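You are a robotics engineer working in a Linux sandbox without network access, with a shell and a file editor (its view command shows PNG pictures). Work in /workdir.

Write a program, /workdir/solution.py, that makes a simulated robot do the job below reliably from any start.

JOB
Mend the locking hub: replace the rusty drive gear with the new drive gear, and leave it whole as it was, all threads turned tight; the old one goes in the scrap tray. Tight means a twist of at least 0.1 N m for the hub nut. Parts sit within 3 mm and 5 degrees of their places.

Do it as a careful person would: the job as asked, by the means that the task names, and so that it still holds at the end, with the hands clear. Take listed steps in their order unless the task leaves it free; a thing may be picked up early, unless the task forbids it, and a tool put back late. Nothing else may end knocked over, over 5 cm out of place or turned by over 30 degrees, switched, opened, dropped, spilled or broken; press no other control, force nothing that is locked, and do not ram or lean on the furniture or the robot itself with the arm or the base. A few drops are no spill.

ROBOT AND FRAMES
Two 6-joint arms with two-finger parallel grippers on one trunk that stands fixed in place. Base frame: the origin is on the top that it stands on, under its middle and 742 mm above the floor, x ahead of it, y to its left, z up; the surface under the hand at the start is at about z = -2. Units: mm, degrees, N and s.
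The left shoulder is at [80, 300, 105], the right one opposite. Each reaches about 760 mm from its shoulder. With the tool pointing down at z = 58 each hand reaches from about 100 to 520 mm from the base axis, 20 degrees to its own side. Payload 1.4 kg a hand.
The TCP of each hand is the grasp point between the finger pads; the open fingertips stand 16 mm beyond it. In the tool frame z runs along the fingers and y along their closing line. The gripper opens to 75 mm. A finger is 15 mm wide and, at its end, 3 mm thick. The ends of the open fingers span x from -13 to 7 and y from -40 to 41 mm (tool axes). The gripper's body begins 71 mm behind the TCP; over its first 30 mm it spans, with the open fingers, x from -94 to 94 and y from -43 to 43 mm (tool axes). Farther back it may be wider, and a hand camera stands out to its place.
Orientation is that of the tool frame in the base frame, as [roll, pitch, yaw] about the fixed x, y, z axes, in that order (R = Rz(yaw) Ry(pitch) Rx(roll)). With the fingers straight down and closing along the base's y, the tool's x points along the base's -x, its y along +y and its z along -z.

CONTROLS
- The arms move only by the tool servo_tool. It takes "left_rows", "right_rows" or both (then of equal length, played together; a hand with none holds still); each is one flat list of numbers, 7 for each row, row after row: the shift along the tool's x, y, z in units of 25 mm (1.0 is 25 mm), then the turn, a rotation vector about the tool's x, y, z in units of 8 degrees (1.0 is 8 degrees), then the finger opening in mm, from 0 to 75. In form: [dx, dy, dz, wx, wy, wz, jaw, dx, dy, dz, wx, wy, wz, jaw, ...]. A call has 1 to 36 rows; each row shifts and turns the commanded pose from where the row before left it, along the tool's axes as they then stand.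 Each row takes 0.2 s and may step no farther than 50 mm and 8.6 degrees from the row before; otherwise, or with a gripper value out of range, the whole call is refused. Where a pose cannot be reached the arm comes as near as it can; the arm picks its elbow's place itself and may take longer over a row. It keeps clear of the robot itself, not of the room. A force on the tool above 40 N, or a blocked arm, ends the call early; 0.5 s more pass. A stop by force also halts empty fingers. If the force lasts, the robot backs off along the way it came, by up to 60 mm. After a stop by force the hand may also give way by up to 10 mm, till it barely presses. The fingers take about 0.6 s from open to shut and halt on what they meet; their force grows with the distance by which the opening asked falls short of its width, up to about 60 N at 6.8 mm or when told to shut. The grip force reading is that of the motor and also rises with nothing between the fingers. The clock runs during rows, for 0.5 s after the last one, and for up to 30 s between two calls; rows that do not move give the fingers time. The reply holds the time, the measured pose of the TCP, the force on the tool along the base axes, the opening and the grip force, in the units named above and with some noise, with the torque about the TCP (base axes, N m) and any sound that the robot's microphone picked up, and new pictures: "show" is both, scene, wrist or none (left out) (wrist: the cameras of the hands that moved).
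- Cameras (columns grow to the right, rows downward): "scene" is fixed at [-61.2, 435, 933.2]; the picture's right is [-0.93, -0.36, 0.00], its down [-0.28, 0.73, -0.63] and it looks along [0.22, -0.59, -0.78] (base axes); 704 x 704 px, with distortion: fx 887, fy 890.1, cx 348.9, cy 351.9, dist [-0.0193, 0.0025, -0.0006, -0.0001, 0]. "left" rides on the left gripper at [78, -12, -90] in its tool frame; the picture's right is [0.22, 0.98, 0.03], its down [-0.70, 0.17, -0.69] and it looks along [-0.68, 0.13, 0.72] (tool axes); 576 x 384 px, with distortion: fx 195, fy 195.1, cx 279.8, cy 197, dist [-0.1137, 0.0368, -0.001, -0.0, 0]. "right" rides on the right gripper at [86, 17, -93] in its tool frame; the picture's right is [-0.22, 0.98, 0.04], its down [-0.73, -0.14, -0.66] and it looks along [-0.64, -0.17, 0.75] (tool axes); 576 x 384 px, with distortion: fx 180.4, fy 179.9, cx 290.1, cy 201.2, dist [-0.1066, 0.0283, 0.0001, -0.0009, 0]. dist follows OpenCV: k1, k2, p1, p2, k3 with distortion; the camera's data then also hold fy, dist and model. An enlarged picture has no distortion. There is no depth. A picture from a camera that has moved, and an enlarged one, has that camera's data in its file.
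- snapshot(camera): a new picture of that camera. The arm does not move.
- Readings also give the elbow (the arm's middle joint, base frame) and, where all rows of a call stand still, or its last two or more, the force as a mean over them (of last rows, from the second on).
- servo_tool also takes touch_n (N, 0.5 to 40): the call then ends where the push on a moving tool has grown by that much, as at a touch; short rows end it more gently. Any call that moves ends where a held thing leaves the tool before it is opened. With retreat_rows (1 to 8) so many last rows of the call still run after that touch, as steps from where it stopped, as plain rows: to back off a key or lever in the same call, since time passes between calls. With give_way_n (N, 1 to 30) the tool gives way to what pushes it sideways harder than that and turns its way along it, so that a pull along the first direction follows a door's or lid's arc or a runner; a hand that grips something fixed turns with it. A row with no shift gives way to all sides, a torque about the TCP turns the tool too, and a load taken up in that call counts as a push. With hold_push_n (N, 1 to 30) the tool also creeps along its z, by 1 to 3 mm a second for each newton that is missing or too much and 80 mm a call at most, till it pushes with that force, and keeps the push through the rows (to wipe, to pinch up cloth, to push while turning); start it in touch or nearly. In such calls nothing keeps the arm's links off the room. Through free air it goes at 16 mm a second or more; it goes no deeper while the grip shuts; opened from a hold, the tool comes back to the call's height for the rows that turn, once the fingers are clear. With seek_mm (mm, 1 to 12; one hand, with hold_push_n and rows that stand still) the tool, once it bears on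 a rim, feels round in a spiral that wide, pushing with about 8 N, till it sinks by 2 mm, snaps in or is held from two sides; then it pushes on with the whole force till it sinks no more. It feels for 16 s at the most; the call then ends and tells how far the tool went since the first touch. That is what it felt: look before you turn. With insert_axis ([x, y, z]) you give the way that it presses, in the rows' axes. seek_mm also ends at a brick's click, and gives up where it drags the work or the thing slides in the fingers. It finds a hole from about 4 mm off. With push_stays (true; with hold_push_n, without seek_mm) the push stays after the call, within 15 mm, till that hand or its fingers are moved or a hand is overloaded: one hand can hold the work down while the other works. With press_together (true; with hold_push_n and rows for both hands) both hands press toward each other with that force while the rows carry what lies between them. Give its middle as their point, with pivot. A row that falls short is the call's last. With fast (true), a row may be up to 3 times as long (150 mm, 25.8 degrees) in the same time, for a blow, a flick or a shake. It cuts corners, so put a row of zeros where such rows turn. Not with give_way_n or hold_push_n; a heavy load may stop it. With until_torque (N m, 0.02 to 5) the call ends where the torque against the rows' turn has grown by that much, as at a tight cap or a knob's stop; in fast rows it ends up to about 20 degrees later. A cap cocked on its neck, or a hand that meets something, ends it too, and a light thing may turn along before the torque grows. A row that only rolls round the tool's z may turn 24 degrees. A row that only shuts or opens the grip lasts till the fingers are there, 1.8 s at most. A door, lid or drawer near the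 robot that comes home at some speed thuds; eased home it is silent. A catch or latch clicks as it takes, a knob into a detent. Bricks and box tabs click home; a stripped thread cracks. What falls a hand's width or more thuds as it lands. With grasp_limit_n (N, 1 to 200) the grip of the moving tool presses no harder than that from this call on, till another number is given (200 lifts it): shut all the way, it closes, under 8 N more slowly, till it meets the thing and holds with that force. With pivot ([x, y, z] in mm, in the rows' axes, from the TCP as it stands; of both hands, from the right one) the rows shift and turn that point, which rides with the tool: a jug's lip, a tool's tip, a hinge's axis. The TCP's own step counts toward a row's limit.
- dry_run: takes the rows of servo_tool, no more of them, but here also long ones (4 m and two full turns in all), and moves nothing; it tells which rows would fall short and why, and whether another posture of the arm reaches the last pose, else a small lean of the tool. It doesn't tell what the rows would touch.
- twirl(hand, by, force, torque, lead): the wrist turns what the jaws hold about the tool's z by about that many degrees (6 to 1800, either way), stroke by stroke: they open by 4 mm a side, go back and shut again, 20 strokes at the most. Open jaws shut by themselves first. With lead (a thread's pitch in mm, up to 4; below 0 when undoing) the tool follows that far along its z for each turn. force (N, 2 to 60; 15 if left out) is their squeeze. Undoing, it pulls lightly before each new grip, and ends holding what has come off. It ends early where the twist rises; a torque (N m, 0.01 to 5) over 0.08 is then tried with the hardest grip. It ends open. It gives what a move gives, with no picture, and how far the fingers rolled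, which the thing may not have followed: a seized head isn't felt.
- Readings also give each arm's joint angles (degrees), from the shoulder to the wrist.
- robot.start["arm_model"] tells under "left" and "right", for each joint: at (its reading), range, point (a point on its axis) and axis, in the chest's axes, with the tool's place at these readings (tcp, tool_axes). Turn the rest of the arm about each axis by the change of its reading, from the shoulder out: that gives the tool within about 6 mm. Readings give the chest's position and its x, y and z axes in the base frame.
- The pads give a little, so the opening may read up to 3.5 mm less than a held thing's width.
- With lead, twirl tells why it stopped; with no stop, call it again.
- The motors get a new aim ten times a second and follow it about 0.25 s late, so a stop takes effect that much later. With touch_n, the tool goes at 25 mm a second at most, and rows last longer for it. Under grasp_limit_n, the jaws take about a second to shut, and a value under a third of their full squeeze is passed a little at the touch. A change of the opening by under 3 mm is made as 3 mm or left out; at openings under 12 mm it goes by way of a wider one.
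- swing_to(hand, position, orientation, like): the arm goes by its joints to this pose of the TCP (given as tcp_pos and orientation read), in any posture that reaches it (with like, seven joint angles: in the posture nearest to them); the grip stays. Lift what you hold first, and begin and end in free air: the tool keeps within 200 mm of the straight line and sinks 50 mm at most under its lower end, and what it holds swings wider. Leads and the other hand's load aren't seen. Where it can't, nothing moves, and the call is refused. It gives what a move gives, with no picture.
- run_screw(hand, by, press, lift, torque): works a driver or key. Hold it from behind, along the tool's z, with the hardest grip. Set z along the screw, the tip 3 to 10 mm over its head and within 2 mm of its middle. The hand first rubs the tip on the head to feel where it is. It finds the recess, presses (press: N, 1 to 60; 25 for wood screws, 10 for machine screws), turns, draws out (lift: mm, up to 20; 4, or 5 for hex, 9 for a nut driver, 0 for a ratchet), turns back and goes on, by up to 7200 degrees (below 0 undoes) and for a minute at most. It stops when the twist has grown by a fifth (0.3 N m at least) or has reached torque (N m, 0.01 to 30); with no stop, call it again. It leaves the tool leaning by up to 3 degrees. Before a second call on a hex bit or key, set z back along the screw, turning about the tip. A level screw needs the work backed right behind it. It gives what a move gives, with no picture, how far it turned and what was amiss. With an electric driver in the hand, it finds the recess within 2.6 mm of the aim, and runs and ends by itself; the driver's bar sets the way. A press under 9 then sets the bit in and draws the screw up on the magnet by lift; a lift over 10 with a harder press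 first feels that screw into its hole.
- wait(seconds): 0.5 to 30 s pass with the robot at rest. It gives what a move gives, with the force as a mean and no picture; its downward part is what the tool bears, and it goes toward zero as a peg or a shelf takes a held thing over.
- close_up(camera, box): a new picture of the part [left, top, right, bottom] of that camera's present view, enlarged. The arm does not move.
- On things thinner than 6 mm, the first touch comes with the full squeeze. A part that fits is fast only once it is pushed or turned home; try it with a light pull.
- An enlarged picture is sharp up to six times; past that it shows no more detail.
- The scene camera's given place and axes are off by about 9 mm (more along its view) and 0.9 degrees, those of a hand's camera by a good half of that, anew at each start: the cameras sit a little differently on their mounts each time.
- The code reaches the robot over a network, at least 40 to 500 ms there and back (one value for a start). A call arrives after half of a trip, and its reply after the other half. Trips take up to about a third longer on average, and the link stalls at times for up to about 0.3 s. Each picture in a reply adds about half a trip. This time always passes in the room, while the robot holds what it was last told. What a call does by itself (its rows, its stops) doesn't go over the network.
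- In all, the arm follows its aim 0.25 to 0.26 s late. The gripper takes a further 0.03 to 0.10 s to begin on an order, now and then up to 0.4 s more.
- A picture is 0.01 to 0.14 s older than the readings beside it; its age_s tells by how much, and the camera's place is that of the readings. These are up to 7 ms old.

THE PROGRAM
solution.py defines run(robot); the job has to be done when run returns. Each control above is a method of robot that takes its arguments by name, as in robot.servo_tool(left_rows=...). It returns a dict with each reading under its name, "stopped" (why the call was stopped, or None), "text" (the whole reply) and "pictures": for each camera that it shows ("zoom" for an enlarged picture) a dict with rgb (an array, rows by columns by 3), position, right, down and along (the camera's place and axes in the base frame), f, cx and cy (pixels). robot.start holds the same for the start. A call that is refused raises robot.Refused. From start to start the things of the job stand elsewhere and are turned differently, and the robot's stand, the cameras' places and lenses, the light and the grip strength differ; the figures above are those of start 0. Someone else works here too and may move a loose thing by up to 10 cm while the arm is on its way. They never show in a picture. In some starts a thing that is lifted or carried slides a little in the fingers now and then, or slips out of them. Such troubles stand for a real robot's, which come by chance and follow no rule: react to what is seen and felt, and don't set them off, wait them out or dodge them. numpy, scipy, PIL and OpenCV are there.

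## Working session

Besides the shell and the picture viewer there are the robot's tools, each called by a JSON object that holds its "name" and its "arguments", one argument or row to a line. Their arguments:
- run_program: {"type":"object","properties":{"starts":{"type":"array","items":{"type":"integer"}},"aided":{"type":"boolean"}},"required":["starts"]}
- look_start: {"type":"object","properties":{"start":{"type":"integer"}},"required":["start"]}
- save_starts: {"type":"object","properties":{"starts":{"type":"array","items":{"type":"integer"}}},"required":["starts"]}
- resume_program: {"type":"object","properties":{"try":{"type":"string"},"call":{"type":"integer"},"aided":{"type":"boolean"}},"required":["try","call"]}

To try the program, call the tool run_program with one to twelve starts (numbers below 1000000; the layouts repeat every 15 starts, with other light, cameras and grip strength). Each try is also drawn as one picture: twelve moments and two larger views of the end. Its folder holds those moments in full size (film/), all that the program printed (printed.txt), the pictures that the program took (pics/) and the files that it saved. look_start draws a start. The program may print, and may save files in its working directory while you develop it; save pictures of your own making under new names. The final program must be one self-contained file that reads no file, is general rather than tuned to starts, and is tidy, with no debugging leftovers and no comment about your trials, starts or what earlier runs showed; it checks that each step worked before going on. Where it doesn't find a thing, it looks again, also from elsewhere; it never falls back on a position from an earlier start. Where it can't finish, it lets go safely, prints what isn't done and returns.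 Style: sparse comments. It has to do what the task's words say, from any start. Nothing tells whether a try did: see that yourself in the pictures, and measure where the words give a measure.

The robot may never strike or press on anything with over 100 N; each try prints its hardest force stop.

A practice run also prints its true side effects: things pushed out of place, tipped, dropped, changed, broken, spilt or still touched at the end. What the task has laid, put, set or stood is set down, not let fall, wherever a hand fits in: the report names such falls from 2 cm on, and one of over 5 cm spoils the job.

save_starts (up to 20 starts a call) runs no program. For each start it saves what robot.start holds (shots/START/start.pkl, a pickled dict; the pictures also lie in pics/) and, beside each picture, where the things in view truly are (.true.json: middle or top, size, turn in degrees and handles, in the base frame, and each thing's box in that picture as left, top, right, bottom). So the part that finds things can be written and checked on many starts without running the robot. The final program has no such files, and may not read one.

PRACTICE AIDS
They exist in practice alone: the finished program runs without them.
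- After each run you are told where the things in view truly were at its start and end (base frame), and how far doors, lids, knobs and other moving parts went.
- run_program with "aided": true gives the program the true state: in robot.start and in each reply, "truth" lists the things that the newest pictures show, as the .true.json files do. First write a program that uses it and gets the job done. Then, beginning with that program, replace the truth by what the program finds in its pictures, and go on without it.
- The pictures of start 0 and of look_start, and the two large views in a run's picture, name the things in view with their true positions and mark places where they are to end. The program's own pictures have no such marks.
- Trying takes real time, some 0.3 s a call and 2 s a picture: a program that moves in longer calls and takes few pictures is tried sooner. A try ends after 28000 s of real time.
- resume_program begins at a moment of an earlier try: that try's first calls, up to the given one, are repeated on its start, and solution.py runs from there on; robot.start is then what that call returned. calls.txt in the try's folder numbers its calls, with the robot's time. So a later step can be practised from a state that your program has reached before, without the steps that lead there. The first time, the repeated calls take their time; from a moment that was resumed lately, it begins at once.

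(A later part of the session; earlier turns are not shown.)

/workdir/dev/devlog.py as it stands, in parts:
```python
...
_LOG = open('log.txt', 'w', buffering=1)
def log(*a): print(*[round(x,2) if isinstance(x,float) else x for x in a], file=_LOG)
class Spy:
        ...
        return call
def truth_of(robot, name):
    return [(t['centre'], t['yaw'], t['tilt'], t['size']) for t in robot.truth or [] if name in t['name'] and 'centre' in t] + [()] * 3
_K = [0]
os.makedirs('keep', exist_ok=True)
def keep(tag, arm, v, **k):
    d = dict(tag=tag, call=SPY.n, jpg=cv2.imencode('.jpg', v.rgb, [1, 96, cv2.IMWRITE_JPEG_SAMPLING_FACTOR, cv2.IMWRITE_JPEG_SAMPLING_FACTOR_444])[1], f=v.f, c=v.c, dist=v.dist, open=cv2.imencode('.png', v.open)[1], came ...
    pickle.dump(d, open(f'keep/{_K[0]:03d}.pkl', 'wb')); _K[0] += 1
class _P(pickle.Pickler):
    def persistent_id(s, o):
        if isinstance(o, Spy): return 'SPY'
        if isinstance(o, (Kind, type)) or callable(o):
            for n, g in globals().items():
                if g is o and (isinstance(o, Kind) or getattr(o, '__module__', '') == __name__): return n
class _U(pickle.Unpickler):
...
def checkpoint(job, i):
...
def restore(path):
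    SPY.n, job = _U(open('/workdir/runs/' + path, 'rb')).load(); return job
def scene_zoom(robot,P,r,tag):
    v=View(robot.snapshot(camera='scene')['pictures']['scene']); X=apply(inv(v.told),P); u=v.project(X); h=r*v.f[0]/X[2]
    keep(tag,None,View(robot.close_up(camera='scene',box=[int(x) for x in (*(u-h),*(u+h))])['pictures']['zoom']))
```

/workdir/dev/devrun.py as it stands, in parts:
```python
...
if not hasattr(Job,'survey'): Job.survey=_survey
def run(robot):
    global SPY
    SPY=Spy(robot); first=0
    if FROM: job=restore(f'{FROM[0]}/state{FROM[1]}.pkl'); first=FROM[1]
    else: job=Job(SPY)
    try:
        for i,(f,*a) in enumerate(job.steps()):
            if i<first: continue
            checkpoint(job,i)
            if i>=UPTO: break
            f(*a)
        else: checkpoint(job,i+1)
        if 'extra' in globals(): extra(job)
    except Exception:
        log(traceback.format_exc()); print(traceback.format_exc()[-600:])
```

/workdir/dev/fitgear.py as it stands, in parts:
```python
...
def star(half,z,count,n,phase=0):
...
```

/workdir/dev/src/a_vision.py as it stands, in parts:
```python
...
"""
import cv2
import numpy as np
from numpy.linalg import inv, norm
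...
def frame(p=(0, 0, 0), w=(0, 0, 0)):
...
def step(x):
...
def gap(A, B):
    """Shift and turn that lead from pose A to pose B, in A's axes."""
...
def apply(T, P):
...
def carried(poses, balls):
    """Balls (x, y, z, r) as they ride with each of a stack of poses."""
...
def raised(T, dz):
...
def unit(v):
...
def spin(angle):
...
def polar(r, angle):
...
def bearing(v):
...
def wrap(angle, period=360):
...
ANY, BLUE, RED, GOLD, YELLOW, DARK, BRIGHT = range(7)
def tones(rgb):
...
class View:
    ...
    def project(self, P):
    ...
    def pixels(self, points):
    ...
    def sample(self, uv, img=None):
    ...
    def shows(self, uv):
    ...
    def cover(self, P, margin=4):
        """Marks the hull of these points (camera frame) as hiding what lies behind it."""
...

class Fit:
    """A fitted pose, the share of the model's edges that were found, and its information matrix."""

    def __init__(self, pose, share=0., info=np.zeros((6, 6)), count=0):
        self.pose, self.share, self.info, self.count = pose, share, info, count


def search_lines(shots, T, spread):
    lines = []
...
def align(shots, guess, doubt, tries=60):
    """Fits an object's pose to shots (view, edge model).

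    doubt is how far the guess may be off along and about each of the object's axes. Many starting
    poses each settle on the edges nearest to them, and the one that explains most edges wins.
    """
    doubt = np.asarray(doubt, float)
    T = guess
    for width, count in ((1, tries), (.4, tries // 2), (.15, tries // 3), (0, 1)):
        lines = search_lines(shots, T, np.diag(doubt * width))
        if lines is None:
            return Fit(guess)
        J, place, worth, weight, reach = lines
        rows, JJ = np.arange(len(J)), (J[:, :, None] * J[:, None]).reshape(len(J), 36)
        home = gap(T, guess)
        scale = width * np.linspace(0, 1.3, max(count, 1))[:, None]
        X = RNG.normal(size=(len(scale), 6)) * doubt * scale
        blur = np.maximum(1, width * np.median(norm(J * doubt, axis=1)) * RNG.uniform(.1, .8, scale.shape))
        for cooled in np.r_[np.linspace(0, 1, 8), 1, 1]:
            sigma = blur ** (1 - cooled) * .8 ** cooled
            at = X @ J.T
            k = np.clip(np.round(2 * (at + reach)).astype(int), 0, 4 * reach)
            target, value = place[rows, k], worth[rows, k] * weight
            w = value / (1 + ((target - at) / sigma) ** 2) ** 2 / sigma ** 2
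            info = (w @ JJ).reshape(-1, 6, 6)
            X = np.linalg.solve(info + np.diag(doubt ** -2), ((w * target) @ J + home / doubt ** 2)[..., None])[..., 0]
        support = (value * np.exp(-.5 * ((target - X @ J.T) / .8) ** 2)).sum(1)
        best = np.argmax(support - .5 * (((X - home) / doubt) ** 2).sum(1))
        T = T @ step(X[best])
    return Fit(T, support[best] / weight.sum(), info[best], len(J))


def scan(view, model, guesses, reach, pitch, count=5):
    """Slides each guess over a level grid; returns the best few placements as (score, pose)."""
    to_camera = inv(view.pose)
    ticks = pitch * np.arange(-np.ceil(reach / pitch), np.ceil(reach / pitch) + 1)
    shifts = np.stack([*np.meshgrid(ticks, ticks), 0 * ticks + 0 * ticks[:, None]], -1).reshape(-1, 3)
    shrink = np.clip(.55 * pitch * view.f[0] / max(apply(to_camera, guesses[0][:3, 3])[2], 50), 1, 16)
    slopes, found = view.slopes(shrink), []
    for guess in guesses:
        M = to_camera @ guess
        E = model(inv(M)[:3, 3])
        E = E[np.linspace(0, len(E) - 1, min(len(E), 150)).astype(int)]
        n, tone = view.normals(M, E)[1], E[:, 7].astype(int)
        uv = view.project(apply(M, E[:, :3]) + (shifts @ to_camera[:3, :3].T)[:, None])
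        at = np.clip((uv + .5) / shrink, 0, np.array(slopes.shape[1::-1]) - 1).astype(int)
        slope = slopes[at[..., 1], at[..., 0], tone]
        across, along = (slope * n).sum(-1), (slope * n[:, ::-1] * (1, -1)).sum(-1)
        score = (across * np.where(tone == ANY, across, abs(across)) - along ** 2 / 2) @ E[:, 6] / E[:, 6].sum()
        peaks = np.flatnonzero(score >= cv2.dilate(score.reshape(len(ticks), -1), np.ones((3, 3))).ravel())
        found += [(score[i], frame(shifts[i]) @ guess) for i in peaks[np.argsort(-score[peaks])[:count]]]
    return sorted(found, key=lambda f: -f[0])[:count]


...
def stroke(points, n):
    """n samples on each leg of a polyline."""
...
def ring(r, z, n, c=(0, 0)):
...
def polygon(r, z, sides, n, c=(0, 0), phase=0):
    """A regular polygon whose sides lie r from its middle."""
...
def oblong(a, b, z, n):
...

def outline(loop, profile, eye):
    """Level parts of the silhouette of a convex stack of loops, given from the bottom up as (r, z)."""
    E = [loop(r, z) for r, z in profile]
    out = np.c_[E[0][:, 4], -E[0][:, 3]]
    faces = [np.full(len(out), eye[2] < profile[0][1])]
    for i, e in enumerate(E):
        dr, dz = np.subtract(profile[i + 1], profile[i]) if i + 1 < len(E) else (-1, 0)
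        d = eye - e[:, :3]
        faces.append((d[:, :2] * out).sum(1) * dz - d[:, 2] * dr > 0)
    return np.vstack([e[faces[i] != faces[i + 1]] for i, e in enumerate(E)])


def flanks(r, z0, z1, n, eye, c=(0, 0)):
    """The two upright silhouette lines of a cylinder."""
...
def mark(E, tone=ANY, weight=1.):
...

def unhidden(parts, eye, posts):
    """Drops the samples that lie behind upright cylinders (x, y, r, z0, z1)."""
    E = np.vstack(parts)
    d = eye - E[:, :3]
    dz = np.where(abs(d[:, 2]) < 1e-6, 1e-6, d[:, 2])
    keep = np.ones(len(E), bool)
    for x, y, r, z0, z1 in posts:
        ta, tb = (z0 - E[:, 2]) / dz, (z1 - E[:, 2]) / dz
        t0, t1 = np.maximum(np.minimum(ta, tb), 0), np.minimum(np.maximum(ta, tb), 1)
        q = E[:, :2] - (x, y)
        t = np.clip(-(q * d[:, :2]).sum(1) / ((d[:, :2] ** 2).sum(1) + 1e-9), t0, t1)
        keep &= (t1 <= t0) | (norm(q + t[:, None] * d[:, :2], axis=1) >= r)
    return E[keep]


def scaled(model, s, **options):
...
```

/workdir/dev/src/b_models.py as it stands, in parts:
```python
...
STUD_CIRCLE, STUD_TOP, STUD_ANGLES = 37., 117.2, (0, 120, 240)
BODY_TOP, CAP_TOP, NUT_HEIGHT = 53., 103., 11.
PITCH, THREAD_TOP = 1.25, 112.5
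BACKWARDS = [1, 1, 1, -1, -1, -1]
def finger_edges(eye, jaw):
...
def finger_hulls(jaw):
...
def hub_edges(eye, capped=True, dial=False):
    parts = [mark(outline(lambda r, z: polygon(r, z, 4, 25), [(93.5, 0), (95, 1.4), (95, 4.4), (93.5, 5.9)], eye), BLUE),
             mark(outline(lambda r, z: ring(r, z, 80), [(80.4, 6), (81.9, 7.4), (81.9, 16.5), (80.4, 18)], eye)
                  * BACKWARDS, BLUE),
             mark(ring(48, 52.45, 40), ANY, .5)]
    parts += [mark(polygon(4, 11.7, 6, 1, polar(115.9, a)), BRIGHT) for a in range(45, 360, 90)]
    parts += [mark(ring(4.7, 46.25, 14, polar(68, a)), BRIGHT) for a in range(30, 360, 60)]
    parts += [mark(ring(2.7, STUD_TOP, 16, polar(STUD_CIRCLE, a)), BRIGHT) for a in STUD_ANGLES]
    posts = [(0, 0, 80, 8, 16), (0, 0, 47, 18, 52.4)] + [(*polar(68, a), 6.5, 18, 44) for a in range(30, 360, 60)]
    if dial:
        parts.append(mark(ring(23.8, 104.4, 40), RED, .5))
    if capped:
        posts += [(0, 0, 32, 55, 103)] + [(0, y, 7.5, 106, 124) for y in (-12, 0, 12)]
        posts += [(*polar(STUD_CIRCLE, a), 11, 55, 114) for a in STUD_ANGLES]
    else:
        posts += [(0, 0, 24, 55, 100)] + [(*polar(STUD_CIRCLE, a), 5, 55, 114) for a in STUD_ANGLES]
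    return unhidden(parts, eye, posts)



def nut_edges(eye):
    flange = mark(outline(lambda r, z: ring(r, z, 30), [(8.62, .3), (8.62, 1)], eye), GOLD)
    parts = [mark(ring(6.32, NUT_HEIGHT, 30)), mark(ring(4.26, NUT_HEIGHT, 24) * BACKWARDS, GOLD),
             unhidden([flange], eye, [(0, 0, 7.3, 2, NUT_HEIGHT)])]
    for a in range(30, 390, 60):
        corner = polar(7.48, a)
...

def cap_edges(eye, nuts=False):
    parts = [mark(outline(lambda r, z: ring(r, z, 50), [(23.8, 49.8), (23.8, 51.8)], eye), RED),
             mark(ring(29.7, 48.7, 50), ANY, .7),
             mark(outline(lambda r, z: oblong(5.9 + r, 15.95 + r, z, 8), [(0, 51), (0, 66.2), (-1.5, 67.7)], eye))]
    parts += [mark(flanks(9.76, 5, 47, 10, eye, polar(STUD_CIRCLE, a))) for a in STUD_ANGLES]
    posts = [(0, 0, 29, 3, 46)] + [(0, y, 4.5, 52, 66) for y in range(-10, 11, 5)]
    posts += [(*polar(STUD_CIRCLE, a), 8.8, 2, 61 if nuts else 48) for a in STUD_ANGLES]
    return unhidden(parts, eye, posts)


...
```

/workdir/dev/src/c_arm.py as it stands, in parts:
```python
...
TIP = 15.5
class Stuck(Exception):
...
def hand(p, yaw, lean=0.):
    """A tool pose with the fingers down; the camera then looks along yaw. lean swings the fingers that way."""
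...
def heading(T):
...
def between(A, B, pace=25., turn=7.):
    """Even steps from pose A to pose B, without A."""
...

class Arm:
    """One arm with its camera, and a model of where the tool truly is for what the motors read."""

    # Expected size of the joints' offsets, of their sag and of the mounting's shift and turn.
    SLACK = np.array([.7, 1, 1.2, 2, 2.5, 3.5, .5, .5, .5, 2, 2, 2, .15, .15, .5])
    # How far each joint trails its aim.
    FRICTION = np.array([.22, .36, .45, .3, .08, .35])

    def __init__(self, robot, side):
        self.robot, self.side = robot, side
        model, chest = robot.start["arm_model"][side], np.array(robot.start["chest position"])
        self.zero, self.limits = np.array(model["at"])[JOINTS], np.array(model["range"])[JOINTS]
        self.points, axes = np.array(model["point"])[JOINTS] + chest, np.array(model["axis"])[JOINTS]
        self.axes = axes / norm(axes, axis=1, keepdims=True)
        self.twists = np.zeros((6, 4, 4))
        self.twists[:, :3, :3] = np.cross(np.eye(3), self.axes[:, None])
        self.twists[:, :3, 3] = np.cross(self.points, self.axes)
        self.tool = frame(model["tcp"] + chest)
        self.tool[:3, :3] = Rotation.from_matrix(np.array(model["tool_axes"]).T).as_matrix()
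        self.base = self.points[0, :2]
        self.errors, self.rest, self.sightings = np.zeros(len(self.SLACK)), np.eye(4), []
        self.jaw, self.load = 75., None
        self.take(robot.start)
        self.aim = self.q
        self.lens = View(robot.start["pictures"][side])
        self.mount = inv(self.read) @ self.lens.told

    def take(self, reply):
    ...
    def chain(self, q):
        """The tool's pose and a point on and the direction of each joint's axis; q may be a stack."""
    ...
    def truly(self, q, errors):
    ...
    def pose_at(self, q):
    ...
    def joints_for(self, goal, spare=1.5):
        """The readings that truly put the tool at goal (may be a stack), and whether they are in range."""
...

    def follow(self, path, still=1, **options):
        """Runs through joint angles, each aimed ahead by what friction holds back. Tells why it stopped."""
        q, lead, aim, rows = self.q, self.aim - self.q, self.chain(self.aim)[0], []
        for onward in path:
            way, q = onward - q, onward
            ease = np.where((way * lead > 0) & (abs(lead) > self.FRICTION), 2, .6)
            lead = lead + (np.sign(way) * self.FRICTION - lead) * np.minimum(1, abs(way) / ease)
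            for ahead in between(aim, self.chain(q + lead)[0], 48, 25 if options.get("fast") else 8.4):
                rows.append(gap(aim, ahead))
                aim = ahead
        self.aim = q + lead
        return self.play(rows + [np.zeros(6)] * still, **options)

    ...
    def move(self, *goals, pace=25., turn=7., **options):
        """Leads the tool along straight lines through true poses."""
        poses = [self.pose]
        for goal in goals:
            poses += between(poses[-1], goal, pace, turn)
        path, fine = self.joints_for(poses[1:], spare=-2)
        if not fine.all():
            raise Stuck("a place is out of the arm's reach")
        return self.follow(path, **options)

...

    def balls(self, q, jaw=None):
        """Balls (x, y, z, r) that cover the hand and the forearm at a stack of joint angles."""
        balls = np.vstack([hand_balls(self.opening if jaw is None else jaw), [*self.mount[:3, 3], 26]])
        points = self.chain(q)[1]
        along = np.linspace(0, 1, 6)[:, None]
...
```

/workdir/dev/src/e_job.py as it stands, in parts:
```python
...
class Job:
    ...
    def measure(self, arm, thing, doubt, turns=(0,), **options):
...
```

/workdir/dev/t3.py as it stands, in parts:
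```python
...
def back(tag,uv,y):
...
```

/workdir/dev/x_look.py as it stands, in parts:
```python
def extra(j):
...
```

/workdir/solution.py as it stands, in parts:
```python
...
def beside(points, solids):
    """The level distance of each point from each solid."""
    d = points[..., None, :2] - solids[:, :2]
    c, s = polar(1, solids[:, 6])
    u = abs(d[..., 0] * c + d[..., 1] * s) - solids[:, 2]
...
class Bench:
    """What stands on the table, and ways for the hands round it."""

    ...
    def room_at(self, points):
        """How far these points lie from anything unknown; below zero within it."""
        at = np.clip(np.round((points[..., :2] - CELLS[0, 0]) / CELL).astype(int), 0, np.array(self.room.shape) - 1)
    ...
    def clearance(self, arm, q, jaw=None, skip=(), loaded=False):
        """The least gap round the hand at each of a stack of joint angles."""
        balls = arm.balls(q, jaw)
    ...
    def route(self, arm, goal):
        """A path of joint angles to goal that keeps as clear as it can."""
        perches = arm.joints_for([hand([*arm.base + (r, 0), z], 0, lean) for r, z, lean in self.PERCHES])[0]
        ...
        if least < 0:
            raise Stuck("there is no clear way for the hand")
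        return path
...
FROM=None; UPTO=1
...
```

View /workdir/dev/t.png

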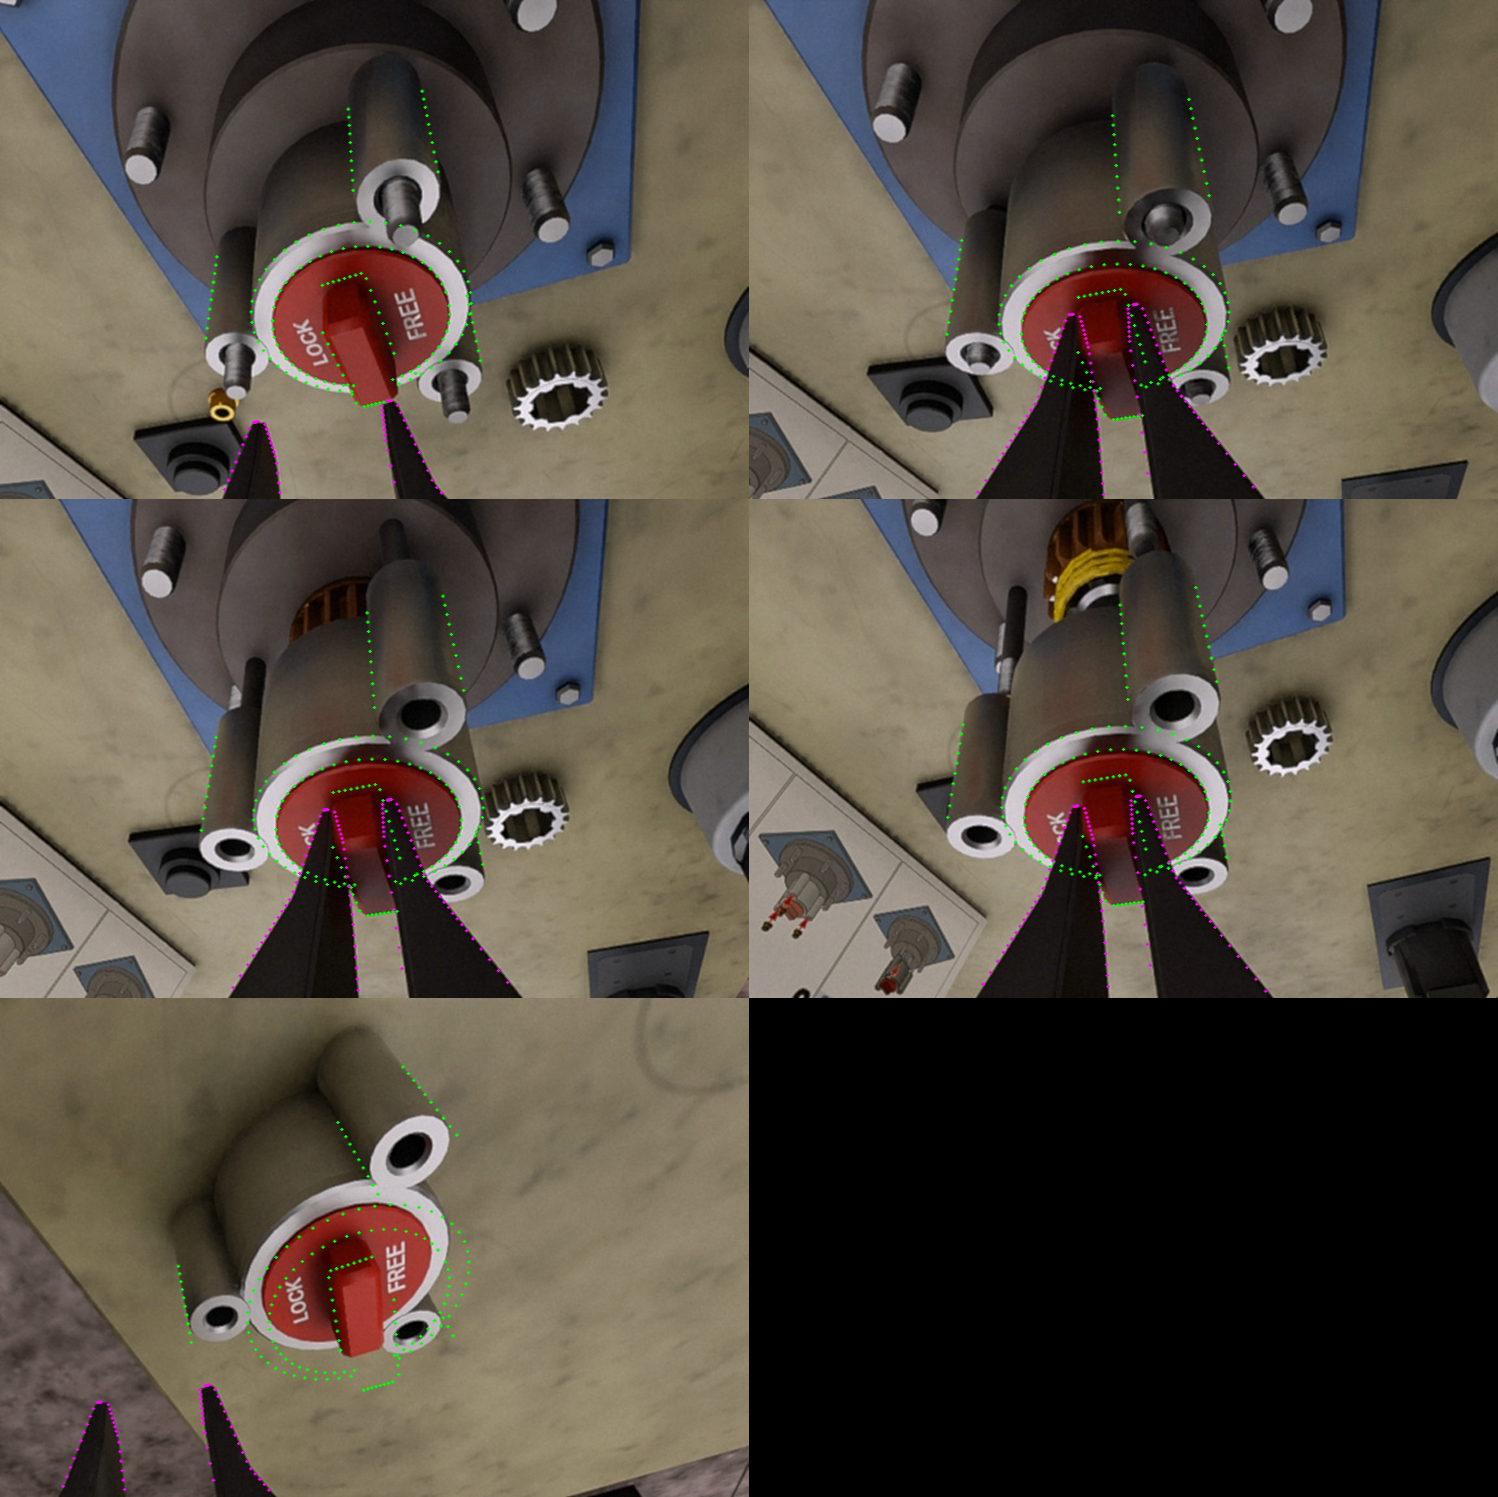

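```bash
cd /workdir/dev && python3 - <<'E'
p='src/a_vision.py'; s=open(p).read()
s=s.replace('''

class Fit:
    """A fitted pose, the share of the model's edges that were found, and its information matrix."""

    def __init__(self, pose, share=0., info=np.zeros((6, 6)), count=0):
        self.pose, self.share, self.info, self.count = pose, share, info, count
''','''
    def bare(self, points):
        """Which pixels show bare table: the large, even patches of the commonest colour at these points."""
        logs = np.log(cv2.GaussianBlur(self.img, (0, 0), 1.2) + 6)
        hue, light = logs @ [[1, .5], [-1, .5], [0, -1]], logs.mean(2)
        uv = self.pixels(points[norm(points - self.pose[:3, 3], axis=1) < 3 * self.pose[2, 3]])
        u, v = uv[self.shows(uv)].astype(int).T
        if len(u) < 20:
            return 0 * self.open
        hues, lights = (x[v, u][::len(u) // 600 + 1] for x in (hue, light))
        alike = norm(hues[:, None] - hues, axis=2) < .045
        table = alike[np.argmax(alike @ (np.exp(lights) * np.clip(hues[:, 1], .02, .2)))]
        off = norm((hue - np.median(hues[table], 0)) / (.06, .085), axis=2)
        mask = ((off < 1) & (np.hypot(*np.gradient(light)) < .06)).astype(np.uint8)
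        holes = cv2.connectedComponents(1 - mask)[1]
        mask[np.bincount(holes.ravel())[holes] < 40] = 1
        mask = cv2.morphologyEx(mask * self.open, cv2.MORPH_OPEN, np.ones((5, 5)))
        patch = cv2.connectedComponents(mask)[1]
        area, offs, sums = (np.bincount(patch.ravel(), x.ravel()) for x in (mask, off, light))
        return mask * ((area > 800) & (offs < .65 * area) & (sums > (np.median(lights[table]) - .35) * area))[patch]


Fit = namedtuple("Fit", "share pose")


def best(fits):
    return max(fits, key=lambda fit: fit.share)
''')
s=s.replace('import cv2\n','from collections import namedtuple\n\nimport cv2\n',1)
s=s.replace("return Fit(guess)","return Fit(0., guess)")
s=s.replace('''        best = np.argmax(support - .5 * (((X - home) / doubt) ** 2).sum(1))
        T = T @ step(X[best])
    return Fit(T, support[best] / weight.sum(), info[best], len(J))''','''        winner = np.argmax(support - .5 * (((X - home) / doubt) ** 2).sum(1))
        T = T @ step(X[winner])
    return Fit(support[winner] / max(weight.sum(), 50), T)''')
s=s.replace('''    """Fits an object's pose to shots (view, edge model).
''','''    """Fits an object's pose to shots (view, edge model), and tells what share of its edges was found.
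''')
s=s.replace('''returns the best few placements as (score, pose)."""''','''returns the best few placements."""''')
s=s.replace('''found += [(score[i], frame''','''found += [Fit(score[i], frame''').replace("key=lambda f: -f[0])[:count]","key=lambda fit: -fit.share)[:count]")
s=s.replace('''def outline(loop''','''def star(flank, z, count, n):
    """A loop of equal teeth, from the points (distance out, half width) of one flank."""
    tooth = [(r, -w, z) for r, w in flank] + [(r, w, z) for r, w in flank[::-1]]
    V = np.vstack([apply(spin(i * 360 / count), tooth) for i in range(count)])
    return stroke(np.r_[V, V[:1]], n)


def outline(loop''')
s=s.replace('''def unhidden(''','''def drum(r, z0, z1, tone):
    """A rough model: the silhouette of an upright cylinder."""
    return lambda eye: mark(np.r_[outline(lambda r, z: ring(r, z, 28), [(r, z0), (r, z1)], eye),
                                  flanks(r, z0, z1, 2, eye)], tone)


def unhidden(''')
open(p,'w').write(s)

p='src/b_models.py'; s=open(p).read()
s=s.replace('''BODY_TOP, CAP_TOP, NUT_HEIGHT = 53., 103., 11.''','''BODY_TOP, GEAR_SEAT, SPRING_SEAT, SHAFT_TOP, CAP_TOP = 53., 57.2, 78.2, 93.4, 103.''')
s=s.replace("PITCH, THREAD_TOP = 1.25, 112.5","NUT_HEIGHT, PITCH, THREAD_TOP = 11., 1.25, 112.5")
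s=s.replace('''    return unhidden(parts, eye, posts)



def nut_edges''','''    return unhidden(parts, eye, posts)


def hub_rough(eye):
    parts = [mark(polygon(95, 3, 4, 12), BLUE), mark(ring(82, 12, 36) * BACKWARDS, BLUE), mark(ring(24, 105, 24), RED)]
    return unhidden(parts, eye, [(0, 0, 47, 18, 100)])


def nut_edges''')
a=s.index('def cap_edges')
s=s[:a]+'''def cap_edges(eye):
    parts = [mark(outline(lambda r, z: ring(r, z, 50), [(23.8, 49.8), (23.8, 51.8)], eye), RED),
             mark(ring(29.7, 48.7, 50), ANY, .7),
             mark(outline(lambda r, z: oblong(5.9 + r, 15.95 + r, z, 6), [(0, 51), (0, 66.2), (-1.5, 67.7)], eye))]
    posts = [(0, 0, 29, 3, 46)] + [(0, y, 4.5, 52, 66) for y in range(-10, 11, 5)]
    for tube in polar(STUD_CIRCLE, STUD_ANGLES).T:
        parts += [mark(flanks(9.76, 5, 47, 10, eye, tube)), mark(ring(9.76, 49.7, 20, tube)), mark(ring(5.6, 49.7, 14, tube))]
        posts.append((*tube, 8.8, 2, 48))
    return unhidden(parts, eye, posts)


def spring_edges(eye):
    turned = np.arange(-72, 1) * 22.5
    coil = np.c_[polar(18, turned + 90).T, 14.6 + 2.83 * turned / 360]
    E, wire = stroke(coil, 3), stroke(coil, 7)[:, :3] - eye
    side = np.c_[1.55 * unit(np.cross(E[:, 3:], eye - E[:, :3])), 0 * E[:, 3:]]
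    rays = unit(np.r_[E + 1.5 * side, E - 1.5 * side][:, :3] - eye)
    clear = ((wire ** 2).sum(1) - (rays @ wire.T) ** 2).min(1) > 4
    return mark(np.r_[E + side, (E - side) * BACKWARDS][clear], YELLOW)


GEAR_FACE = np.r_[star([(19.2, 2.15), (20.37, 1.13), (22.6, .41)], 21, 18, 1),
                  star([(15.55, 3.97), (13.59, 1.63)], 21, 6, 4) * BACKWARDS]
GEAR_FOOT = star([(18.93, 2.52), (23.84, 1.04)], 2.5, 18, 2)


def gear_edges(eye, tone=BLUE):
    facing = (unit(GEAR_FOOT[:, :2]) * unit(eye[:2] - GEAR_FOOT[:, :2])).sum(1) > .3
    return np.r_[mark(GEAR_FACE, tone), mark(GEAR_FOOT[facing], ANY, .5)]


def gear_rough(eye):
    return mark(np.r_[ring(20.3, 21, 24), ring(14.6, 21, 20) * BACKWARDS], BLUE)


# A solid is (x, y, half length, half width, rounding, top). grips gives the width for each heading of
# the hand, high the fingertips' height there, and entry the height in the hub where the fit begins.
Kind = namedtuple("Kind", "name solids edges rough period grips high lean force entry", defaults=[None] * 8)

HUB = Kind("hub", [(0, 0, 95, 95, 0, 6), (0, 0, 0, 0, 82, 18), (0, 0, 0, 0, 48, BODY_TOP), (0, 0, 0, 0, 13, SHAFT_TOP)]
           + [(*polar(115.9, a), 0, 0, 6, 12) for a in range(45, 360, 90)]
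           + [(*polar(68, a), 0, 0, 6.5, 47) for a in range(30, 360, 60)]
           + [(*polar(STUD_CIRCLE, a), 0, 0, 4, STUD_TOP) for a in STUD_ANGLES], hub_edges, hub_rough, 90)
NUT = Kind("nut", [(0, 0, 0, 0, 8.7, NUT_HEIGHT)], nut_edges, drum(8, 0, 10, GOLD), 60,
           dict.fromkeys(range(0, 360, 60), 12.6), high=4, lean=0, force=40, entry=STUD_TOP)
CAP = Kind("cap", [(0, 0, 0, 0, 30, 50), (0, 0, 0, 0, 24, 52), (0, 0, 6, 16, 0, 68)]
           + [(*polar(STUD_CIRCLE, a), 0, 0, 10, 50) for a in STUD_ANGLES], cap_edges, drum(23.8, 50, 52, RED), 360,
           {90: 12, 270: 12, 0: 32, 180: 32}, high=56.5, lean=20, force=200, entry=STUD_TOP)
SPRING = Kind("spring", [(0, 0, 0, 0, 19.6, 16)], spring_edges, drum(19.5, 2, 14, YELLOW), 360,
              dict.fromkeys(STUD_ANGLES, 39), high=4.5, lean=0, force=30, entry=SHAFT_TOP)
NEW_GEAR = Kind("new gear", [(0, 0, 0, 0, 23.8, 21)], gear_edges, gear_rough, 60,
                dict.fromkeys(range(0, 360, 60), 46), high=9, lean=0, force=200, entry=SHAFT_TOP)
OLD_GEAR = NEW_GEAR._replace(name="rusty gear", edges=lambda eye: gear_edges(eye, ANY), rough=drum(23, 2, 20, RED))


def tray_kind(a, b):
    walls = [(x * (a - 3), 0, 0, b - 3, 3, 31) for x in (-1, 1)] + [(0, y * (b - 3), a - 3, 0, 3, 31) for y in (-1, 1)]
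    return Kind("scrap tray", [(0, 0, a, b, 0, 3)] + walls)


class Thing:
    def __init__(self, kind, pose, size=1., seat=None):
        self.kind, self.name, self.pose, self.size, self.seat = kind, kind.name, pose, size, seat
        self.shape = S = size * np.array(kind.solids, float)
        self.radius, self.height = (norm(S[:, :2], axis=1) + norm(S[:, 2:4], axis=1) + S[:, 4]).max(), S[:, 5].max()

    @property
    def at(self):
        return self.pose[:3, 3]

    @property
    def yaw(self):
        return bearing(self.pose[:2, 0])

    def model(self, **options):
        return scaled(self.kind.edges, self.size, **options)

    def spot(self, z, r=0., angle=0.):
        return self.pose @ frame(self.size * np.r_[polar(r, angle), z])

    def hull(self, margin=0.):
        return np.vstack([ring(self.radius + margin, z, 12)[:, :3] for z in (0, self.height)])

    def solids(self):
        S = self.shape
        middles = apply(self.pose, np.c_[S[:, :2], S[:, 5]])
        return np.c_[middles[:, :2], S[:, 2:5], middles[:, 2], np.full(len(S), self.yaw)]

    def grasps(self):
        """The tool's poses in this thing's frame for taking it, and its width in each."""
        kind = self.kind
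        poses = [hand((0, 0, kind.high * self.size), a, kind.lean) @ frame((0, 0, -TIP)) for a in kind.grips]
        return np.array(poses), self.size * np.array(list(kind.grips.values()))

    def seats(self):
        return np.array([self.seat @ spin(a) for a in range(0, 360, self.kind.period)])
'''
open(p,'w').write(s)

p='src/c_arm.py'; s=open(p).read()
s=s.replace('''class Arm:
    """One arm''','''class Camera:
    """The fixed camera; camera is its pose as far as known."""

    def __init__(self, robot, side):
        self.robot, self.side, self.lens = robot, side, View(robot.start["pictures"][side])
        self.mount = self.lens.told

    @property
    def camera(self):
        return self.mount

    def seen(self, picture):
        view = View(picture)
        view.pose = self.camera
        return view

    def look(self):
        return self.seen(self.robot.snapshot(camera=self.side)["pictures"][self.side])

    def zoom(self, points):
        """An enlarged picture that holds these points, as far as they are in view."""
        box = self.lens.box(apply(inv(self.camera), points))
        return self.seen(self.robot.close_up(camera=self.side, box=box)["pictures"]["zoom"]) if box else self.look()


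class Arm(Camera):
    """One arm''')
s=s.replace('''        self.robot, self.side = robot, side
        model, chest''','''        super().__init__(robot, side)
        model, chest''')
s=s.replace("SLACK = np.array([.7, 1,","SLACK = np.array([2, 1,")
s=s.replace('''        self.jaw, self.load = 75., None
        self.take(robot.start)
        self.aim = self.q
        self.lens = View(robot.start["pictures"][side])
''','''        self.jaw, self.load, self.hold, self.width = 75., None, None, 0.
        self.take(robot.start)
        self.aim = self.meant = self.q
''')
a=s.index('    def follow('); b=s.index('    def balls(')
s=s[:a]+'''    def follow(self, path, start=None, **options):
        """Runs through joint angles, each aimed ahead by what friction holds back."""
        q = self.q if start is None else start
        lead, aim, rows = self.aim - q, self.chain(self.aim)[0], []
        for onward in path:
            way, q = onward - q, onward
            ease = np.where((way * lead > 0) & (abs(lead) > self.FRICTION), 2, .6)
            lead = lead + (np.sign(way) * self.FRICTION - lead) * np.minimum(1, abs(way) / ease)
            for ahead in between(aim, self.chain(q + lead)[0], 48, 25 if options.get("fast") else 8.4):
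                rows.append(gap(aim, ahead))
                aim = ahead
        self.meant, self.aim = q, q + lead
        return self.play(rows + [np.zeros(6)], **options)

    def play(self, rows, **options):
        """Tells whether the rows ended early at a torque that was asked for."""
        for i in range(0, len(rows), 36):
            flat = [float(x) for row in rows[i:i + 36] for x in (*row[:3] / 25, *row[3:] / 8, self.jaw)]
            reply = self.take(self.robot.servo_tool(**{f"{self.side}_rows": flat}, **options))
            if reply["stopped"] or "out of reach" in reply["text"]:
                self.aim = self.meant = self.q
            if self.load:
                thing, self.load.pose = self.load, self.pose @ self.hold
                if self.opening < self.width - 5:
                    self.load = None
                    raise Stuck(f"the {thing.name} slipped out of the fingers")
            if reply["stopped"] and "until_torque" not in options:
                raise Stuck(reply["stopped"])
            if self.aim is self.q:
                return bool(reply["stopped"])
        if norm(self.force) < 3.5 and norm(self.torque) < .15:
            self.aim = self.q + np.clip(self.aim - self.q, -self.FRICTION - 1.5, self.FRICTION + 1.5)
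        return False

    def move(self, *goals, pace=25., turn=7., start=None, **options):
        """Leads the tool along straight lines through true poses."""
        poses = [self.pose_at(self.q if start is None else start)]
        for goal in goals:
            poses += between(poses[-1], goal, pace, turn)
        path, fine = self.joints_for(poses[1:], spare=-1)
        if not fine.all():
            raise Stuck("a place is out of the arm's reach")
        return self.follow(path, start, **options)

    def press(self, *goals, pace=2.5, **options):
        """Moves the aim on from where it was; the soft joints give about 1 N for each mm held back."""
        return self.move(*goals, pace=pace, start=self.meant, **options)

    def settle(self, goal, within=.5, tries=3):
        for _ in range(tries):
            miss = gap(self.pose, goal)
            if norm(miss[:3]) > within or norm(miss[3:]) > .5 + within / 2:
                self.move(goal, pace=10)

    def relax(self):
        poses = [self.chain(self.aim)[0]]
        poses += between(poses[0], self.read, 5)
        self.aim = self.meant = self.q.copy()
        self.play([gap(*pair) for pair in zip(poses, poses[1:])])

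    def grip(self, jaw, force=200):
        self.jaw = float(np.clip(jaw, 0, 75))
        self.play([np.zeros(6)], grasp_limit_n=force)

    def let_go(self, by=12):
        self.load = None
        self.grip(self.opening + by)

    def seen(self, picture):
        view = super().seen(picture)
        for hull in finger_hulls(self.opening):
            view.cover(apply(inv(self.mount), hull))
        return view

    def finger_shot(self):
        half = self.opening / 2
        corners = [[x, side * y, z] for x, y, z in ((7, half, 18), (7, half + 15, -45)) for side in (1, -1)]
        view = self.zoom(apply(self.pose, corners))
        view.pose, view.open[:] = inv(self.read) @ view.told, 1
        return view, lambda eye: finger_edges(eye, 2 * half)

'''+s[b:]
open(p,'w').write(s)
E
cat > src/d_bench.py <<'E'


# ---------------------------------------------------------------- the bench

CELL = 4.
CELLS = np.stack(np.meshgrid(np.arange(-400, 701, CELL), np.arange(-852, 853, CELL), indexing="ij"), -1)
# The robot's own mast and shoulders as solids, each with its yaw added.
ROBOT = np.array([(0, 0, 0, 0, 64, 60, 0), (0, 0, 0, 0, 52, 120, 0), (0, 0, 0, 0, 34, 2000, 0)]
                 + [(60, y, 0, 0, 62, 150, 0) for y in (-300, 300)], float)


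def beside(points, solids):
    """The level distance of each point from each solid."""
    d = points[..., None, :2] - solids[:, :2]
    c, s = polar(1, solids[:, 6])
    u = abs(d[..., 0] * c + d[..., 1] * s) - solids[:, 2]
    v = abs(d[..., 1] * c - d[..., 0] * s) - solids[:, 3]
    return np.hypot(np.maximum(u, 0), np.maximum(v, 0)) + np.minimum(np.maximum(u, v), 0) - solids[:, 4]


class Bench:
    """What stands on the table, and ways for the hands round it."""

    # Postures to pass through: distance from the shoulder, height and lean.
    PERCHES = [(200, 205, 13), (290, 200, 14), (200, 250, 26), (360, 200, 24), (420, 200, 34), (300, 270, 32)]

    def __init__(self, arms):
        self.arms, self.things, self.level = arms, [], 0.
        self.bare = (abs(CELLS[..., 0] - 160) < 160) & (abs(CELLS[..., 1]) < 520)
        self.room = np.full(CELLS.shape[:2], 100.)

    def cells(self, height=0.):
        return np.insert(CELLS, 2, self.level + height, axis=2)

    def votes(self, view):
        """Above zero where this view shows bare table, below zero where it shows something else."""
        cells = self.cells()
        uv = view.pixels(cells)
        bare = view.sample(uv, view.bare(cells[self.bare]))
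        return view.shows(uv) * (bare - .3) / norm(cells - view.pose[:3, 3], axis=2) ** 3

    def chart(self, bare):
        self.bare = bare
        known = (bare | (beside(CELLS, self.solids()).min(-1) < 14)).astype(np.uint8)
        known = cv2.morphologyEx(known, cv2.MORPH_CLOSE, np.ones((3, 3)))
        inside, outside = (cv2.distanceTransform(m, cv2.DIST_L2, 5) for m in (known, 1 - known))
        self.room = CELL * (inside - outside)

    def tray_in(self, view):
        """The red oblong on the table in this view, and how well it is seen."""
        red = (tones(view.img)[..., RED] > .27) * view.open
        on_table = np.minimum(*(view.sample(uv, red) * view.shows(uv) for uv in map(view.pixels, map(self.cells, (5, 28)))))
        found = [(0, None)]
        for patch in cv2.findContours(cv2.dilate(on_table, np.ones((3, 3))), cv2.RETR_EXTERNAL, cv2.CHAIN_APPROX_SIMPLE)[0]:
            hull = (CELL * cv2.convexHull(patch)[:, 0, ::-1] + CELLS[0, 0]).astype(np.float32)
            middle, (a, b), yaw = cv2.minAreaRect(hull)
            if min(a, b) > 100 and max(a, b) < 240 and cv2.contourArea(hull) > .86 * a * b:
                tray = Thing(tray_kind(a / 2 - 4, b / 2 - 4), frame([*middle, self.level], (0, 0, yaw)))
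                rim = abs(beside(CELLS, tray.solids()[:1])[..., 0] - 25) < 10
                if self.bare[rim].mean() > .3:
                    found.append((CELL ** 2 * cv2.contourArea(patch) * (cv2.contourArea(hull) / a / b) ** 4, tray))
        return max(found, key=lambda f: f[0])

    def room_at(self, points):
        """How far these points lie from anything unknown; below zero within it."""
        at = np.clip(np.round((points[..., :2] - CELLS[0, 0]) / CELL).astype(int), 0, np.array(self.room.shape) - 1)
        return self.room[at[..., 0], at[..., 1]]

    def solids(self, skip=()):
        skip = [*skip] + [arm.load for arm in self.arms]
        return np.vstack([ROBOT] + [thing.solids() for thing in self.things if thing not in skip])

    def clearance(self, arm, q, jaw=None, skip=(), loaded=False):
        """The least gap round the hand at each of a stack of joint angles."""
        balls = arm.balls(q, jaw)
        if loaded and arm.load:
            hull = apply(arm.hold, arm.load.hull(-1))
            balls = np.concatenate([balls, carried(arm.pose_at(q), np.insert(hull, 3, 2, axis=1))], 1)
        solids = self.solids(skip)
        side, above = beside(balls, solids), balls[..., 2:3] - solids[:, 5]
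        gaps = (np.hypot(np.maximum(side, 0), np.maximum(above, 0)) + np.minimum(np.maximum(side, above), 0)).min(-1)
        room, height = self.room_at(balls), balls[..., 2] - self.level
        if loaded:
            gaps = np.minimum(gaps, height)
        for other in self.arms:
            if other is not arm:
                far = other.balls(other.q[None])[0]
                far = np.vstack([far[far[:, 3] > 5], [*other.pose[:3, 3], 55]])
                gaps = np.minimum(gaps, (norm(balls[..., None, :3] - far[:, :3], axis=-1) - far[:, 3] - 20).min(-1))
        # Anything unknown counts as a steep heap that is shunned but may be grazed for want of a better way.
        heap = np.maximum(room, (height - np.minimum(30 - 1.5 * room, 270)) / 1.8) - balls[..., 3]
        return np.minimum(gaps - balls[..., 3], np.maximum(heap, 3.5 * np.exp(np.minimum(heap, 0) / 40))).min(-1)

    def ease(self, arm, tools, jaw, rise, skip=()):
        """How well the hand fits at each of these poses and on its way down to them; -inf where it doesn't."""
        (low, fine), (high, also) = (arm.joints_for(raised(tools, dz), spare) for dz, spare in ((0, 3), (rise, .5)))
        worth, fine = np.full(len(tools), -np.inf), fine & also
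        if fine.any():
            gaps = np.minimum(*(self.clearance(arm, q[fine], jaw, skip) for q in (low, high)))
            stretch = np.maximum(abs(norm(tools[fine, :2, 3] - arm.base, axis=1) - 250), 50)
            worth[fine] = np.where(gaps > .8, 10 * np.clip(gaps, 0, 30) ** .5 - .05 * abs(low[fine, 5]) - .12 * stretch, -np.inf)
        return worth

    def perch(self, arm, swing, roll, index=0):
        r, z, lean = self.PERCHES[index]
        return np.r_[swing, arm.joints_for(hand([*arm.base + (r, 0), z], 0, lean))[0][1:5], roll]

    def vantages(self, arm, point):
        """Three postures from which the hand's camera sees this point from different sides."""
        out = bearing(point[:2] - arm.base)
        q = np.array([np.r_[out + swing, perch[1:5], roll] for perch in (self.perch(arm, 0, 0, i) for i in (0, 1, 2, 3))
                      for swing in range(-45, 46, 15) for roll in range(-105, 106, 15)])
        P = inv(arm.pose_at(q) @ arm.mount) @ np.r_[point, 1]
        fine = (abs(arm.lens.project(P) / arm.lens.size - (.5, .32)) < (.2, .16)).all(1) & (abs(q[:, 0]) < 140)
        if fine.any():
            fine[fine] = self.clearance(arm, q[fine], 75, loaded=True) > 15
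        q, far = q[fine], P[fine, 2]
        return q[[np.argmin(far + way * q[:, 5] + abs(q[:, 5])) for way in (0, 3, -3)]] if len(q) else []

    def route(self, arm, goal):
        """A path of joint angles to goal that keeps as clear as it can."""
        perches = [self.perch(arm, 0, 0, i)[1:5] for i in range(len(self.PERCHES))]
        over = lambda q: [[]] + [[np.r_[q[0], perch, q[5]]] for perch in perches]
        found = []
        for vias in (first + last for first in over(arm.q) for last in over(goal)):
            path = [arm.q]
            for q in vias + [goal]:
                path += list(np.linspace(path[-1], q, int(np.ceil(abs((q - path[-1]) / [5, 5, 5, 5, 5, 7]).max())) + 1)[1:])
            path = np.array(path + [goal])
            fine = np.repeat(path, 2, 0)
            fine = (fine[1:] + fine[:-1]) / 2
            gaps = self.clearance(arm, fine, max(arm.jaw, arm.opening), loaded=True)
            gone = np.r_[0, np.cumsum(norm(np.diff(arm.pose_at(fine)[:, :3, 3], axis=0), axis=1))]
            need = np.minimum(22, np.minimum(gaps[0] + .12 * gone, gaps[-1] + .12 * (gone[-1] - gone)) - 2)
            found.append((max(0, (need - gaps).max()), len(path), gaps.min() - min(.5, gaps[0] - 1), path[1:]))
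            if not vias and not found[0][0]:
                break
        _, _, least, path = min(found, key=lambda f: 10 * f[0] + f[1] + 1000 * (f[2] < 0))
        if least < 0:
            raise Stuck("there is no clear way for the hand")
        return path

    def go(self, arm, q):
        arm.follow(self.route(arm, np.clip(q, arm.limits[:, 0] + .5, arm.limits[:, 1] - .5)))

    def travel(self, arm, goal):
        q, fine = arm.joints_for(goal, spare=-1)
        if not fine:
            raise Stuck("a place is out of the arm's reach")
        self.go(arm, q)

    def withdraw(self, arm):
        self.go(arm, self.perch(arm, 25 * np.sign(arm.base[1]), 0))
E
cat > src/e_eyes.py <<'E'


# ---------------------------------------------------------------- finding things

class Surveyor:
    """Finds the hub, learns from it where the hands truly are, and keeps track of the loose things."""

    SEEN = .3

    def __init__(self, robot):
        self.scene, self.arms = Camera(robot, "scene"), [Arm(robot, side) for side in ("left", "right")]
        self.bench = Bench(self.arms)
        self.hub = self.cap = self.tray = self.arm = None

    def look_outs(self, arms):
        """Takes each hand round the table, and yields it wherever it has a new view."""
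        for arm in arms:
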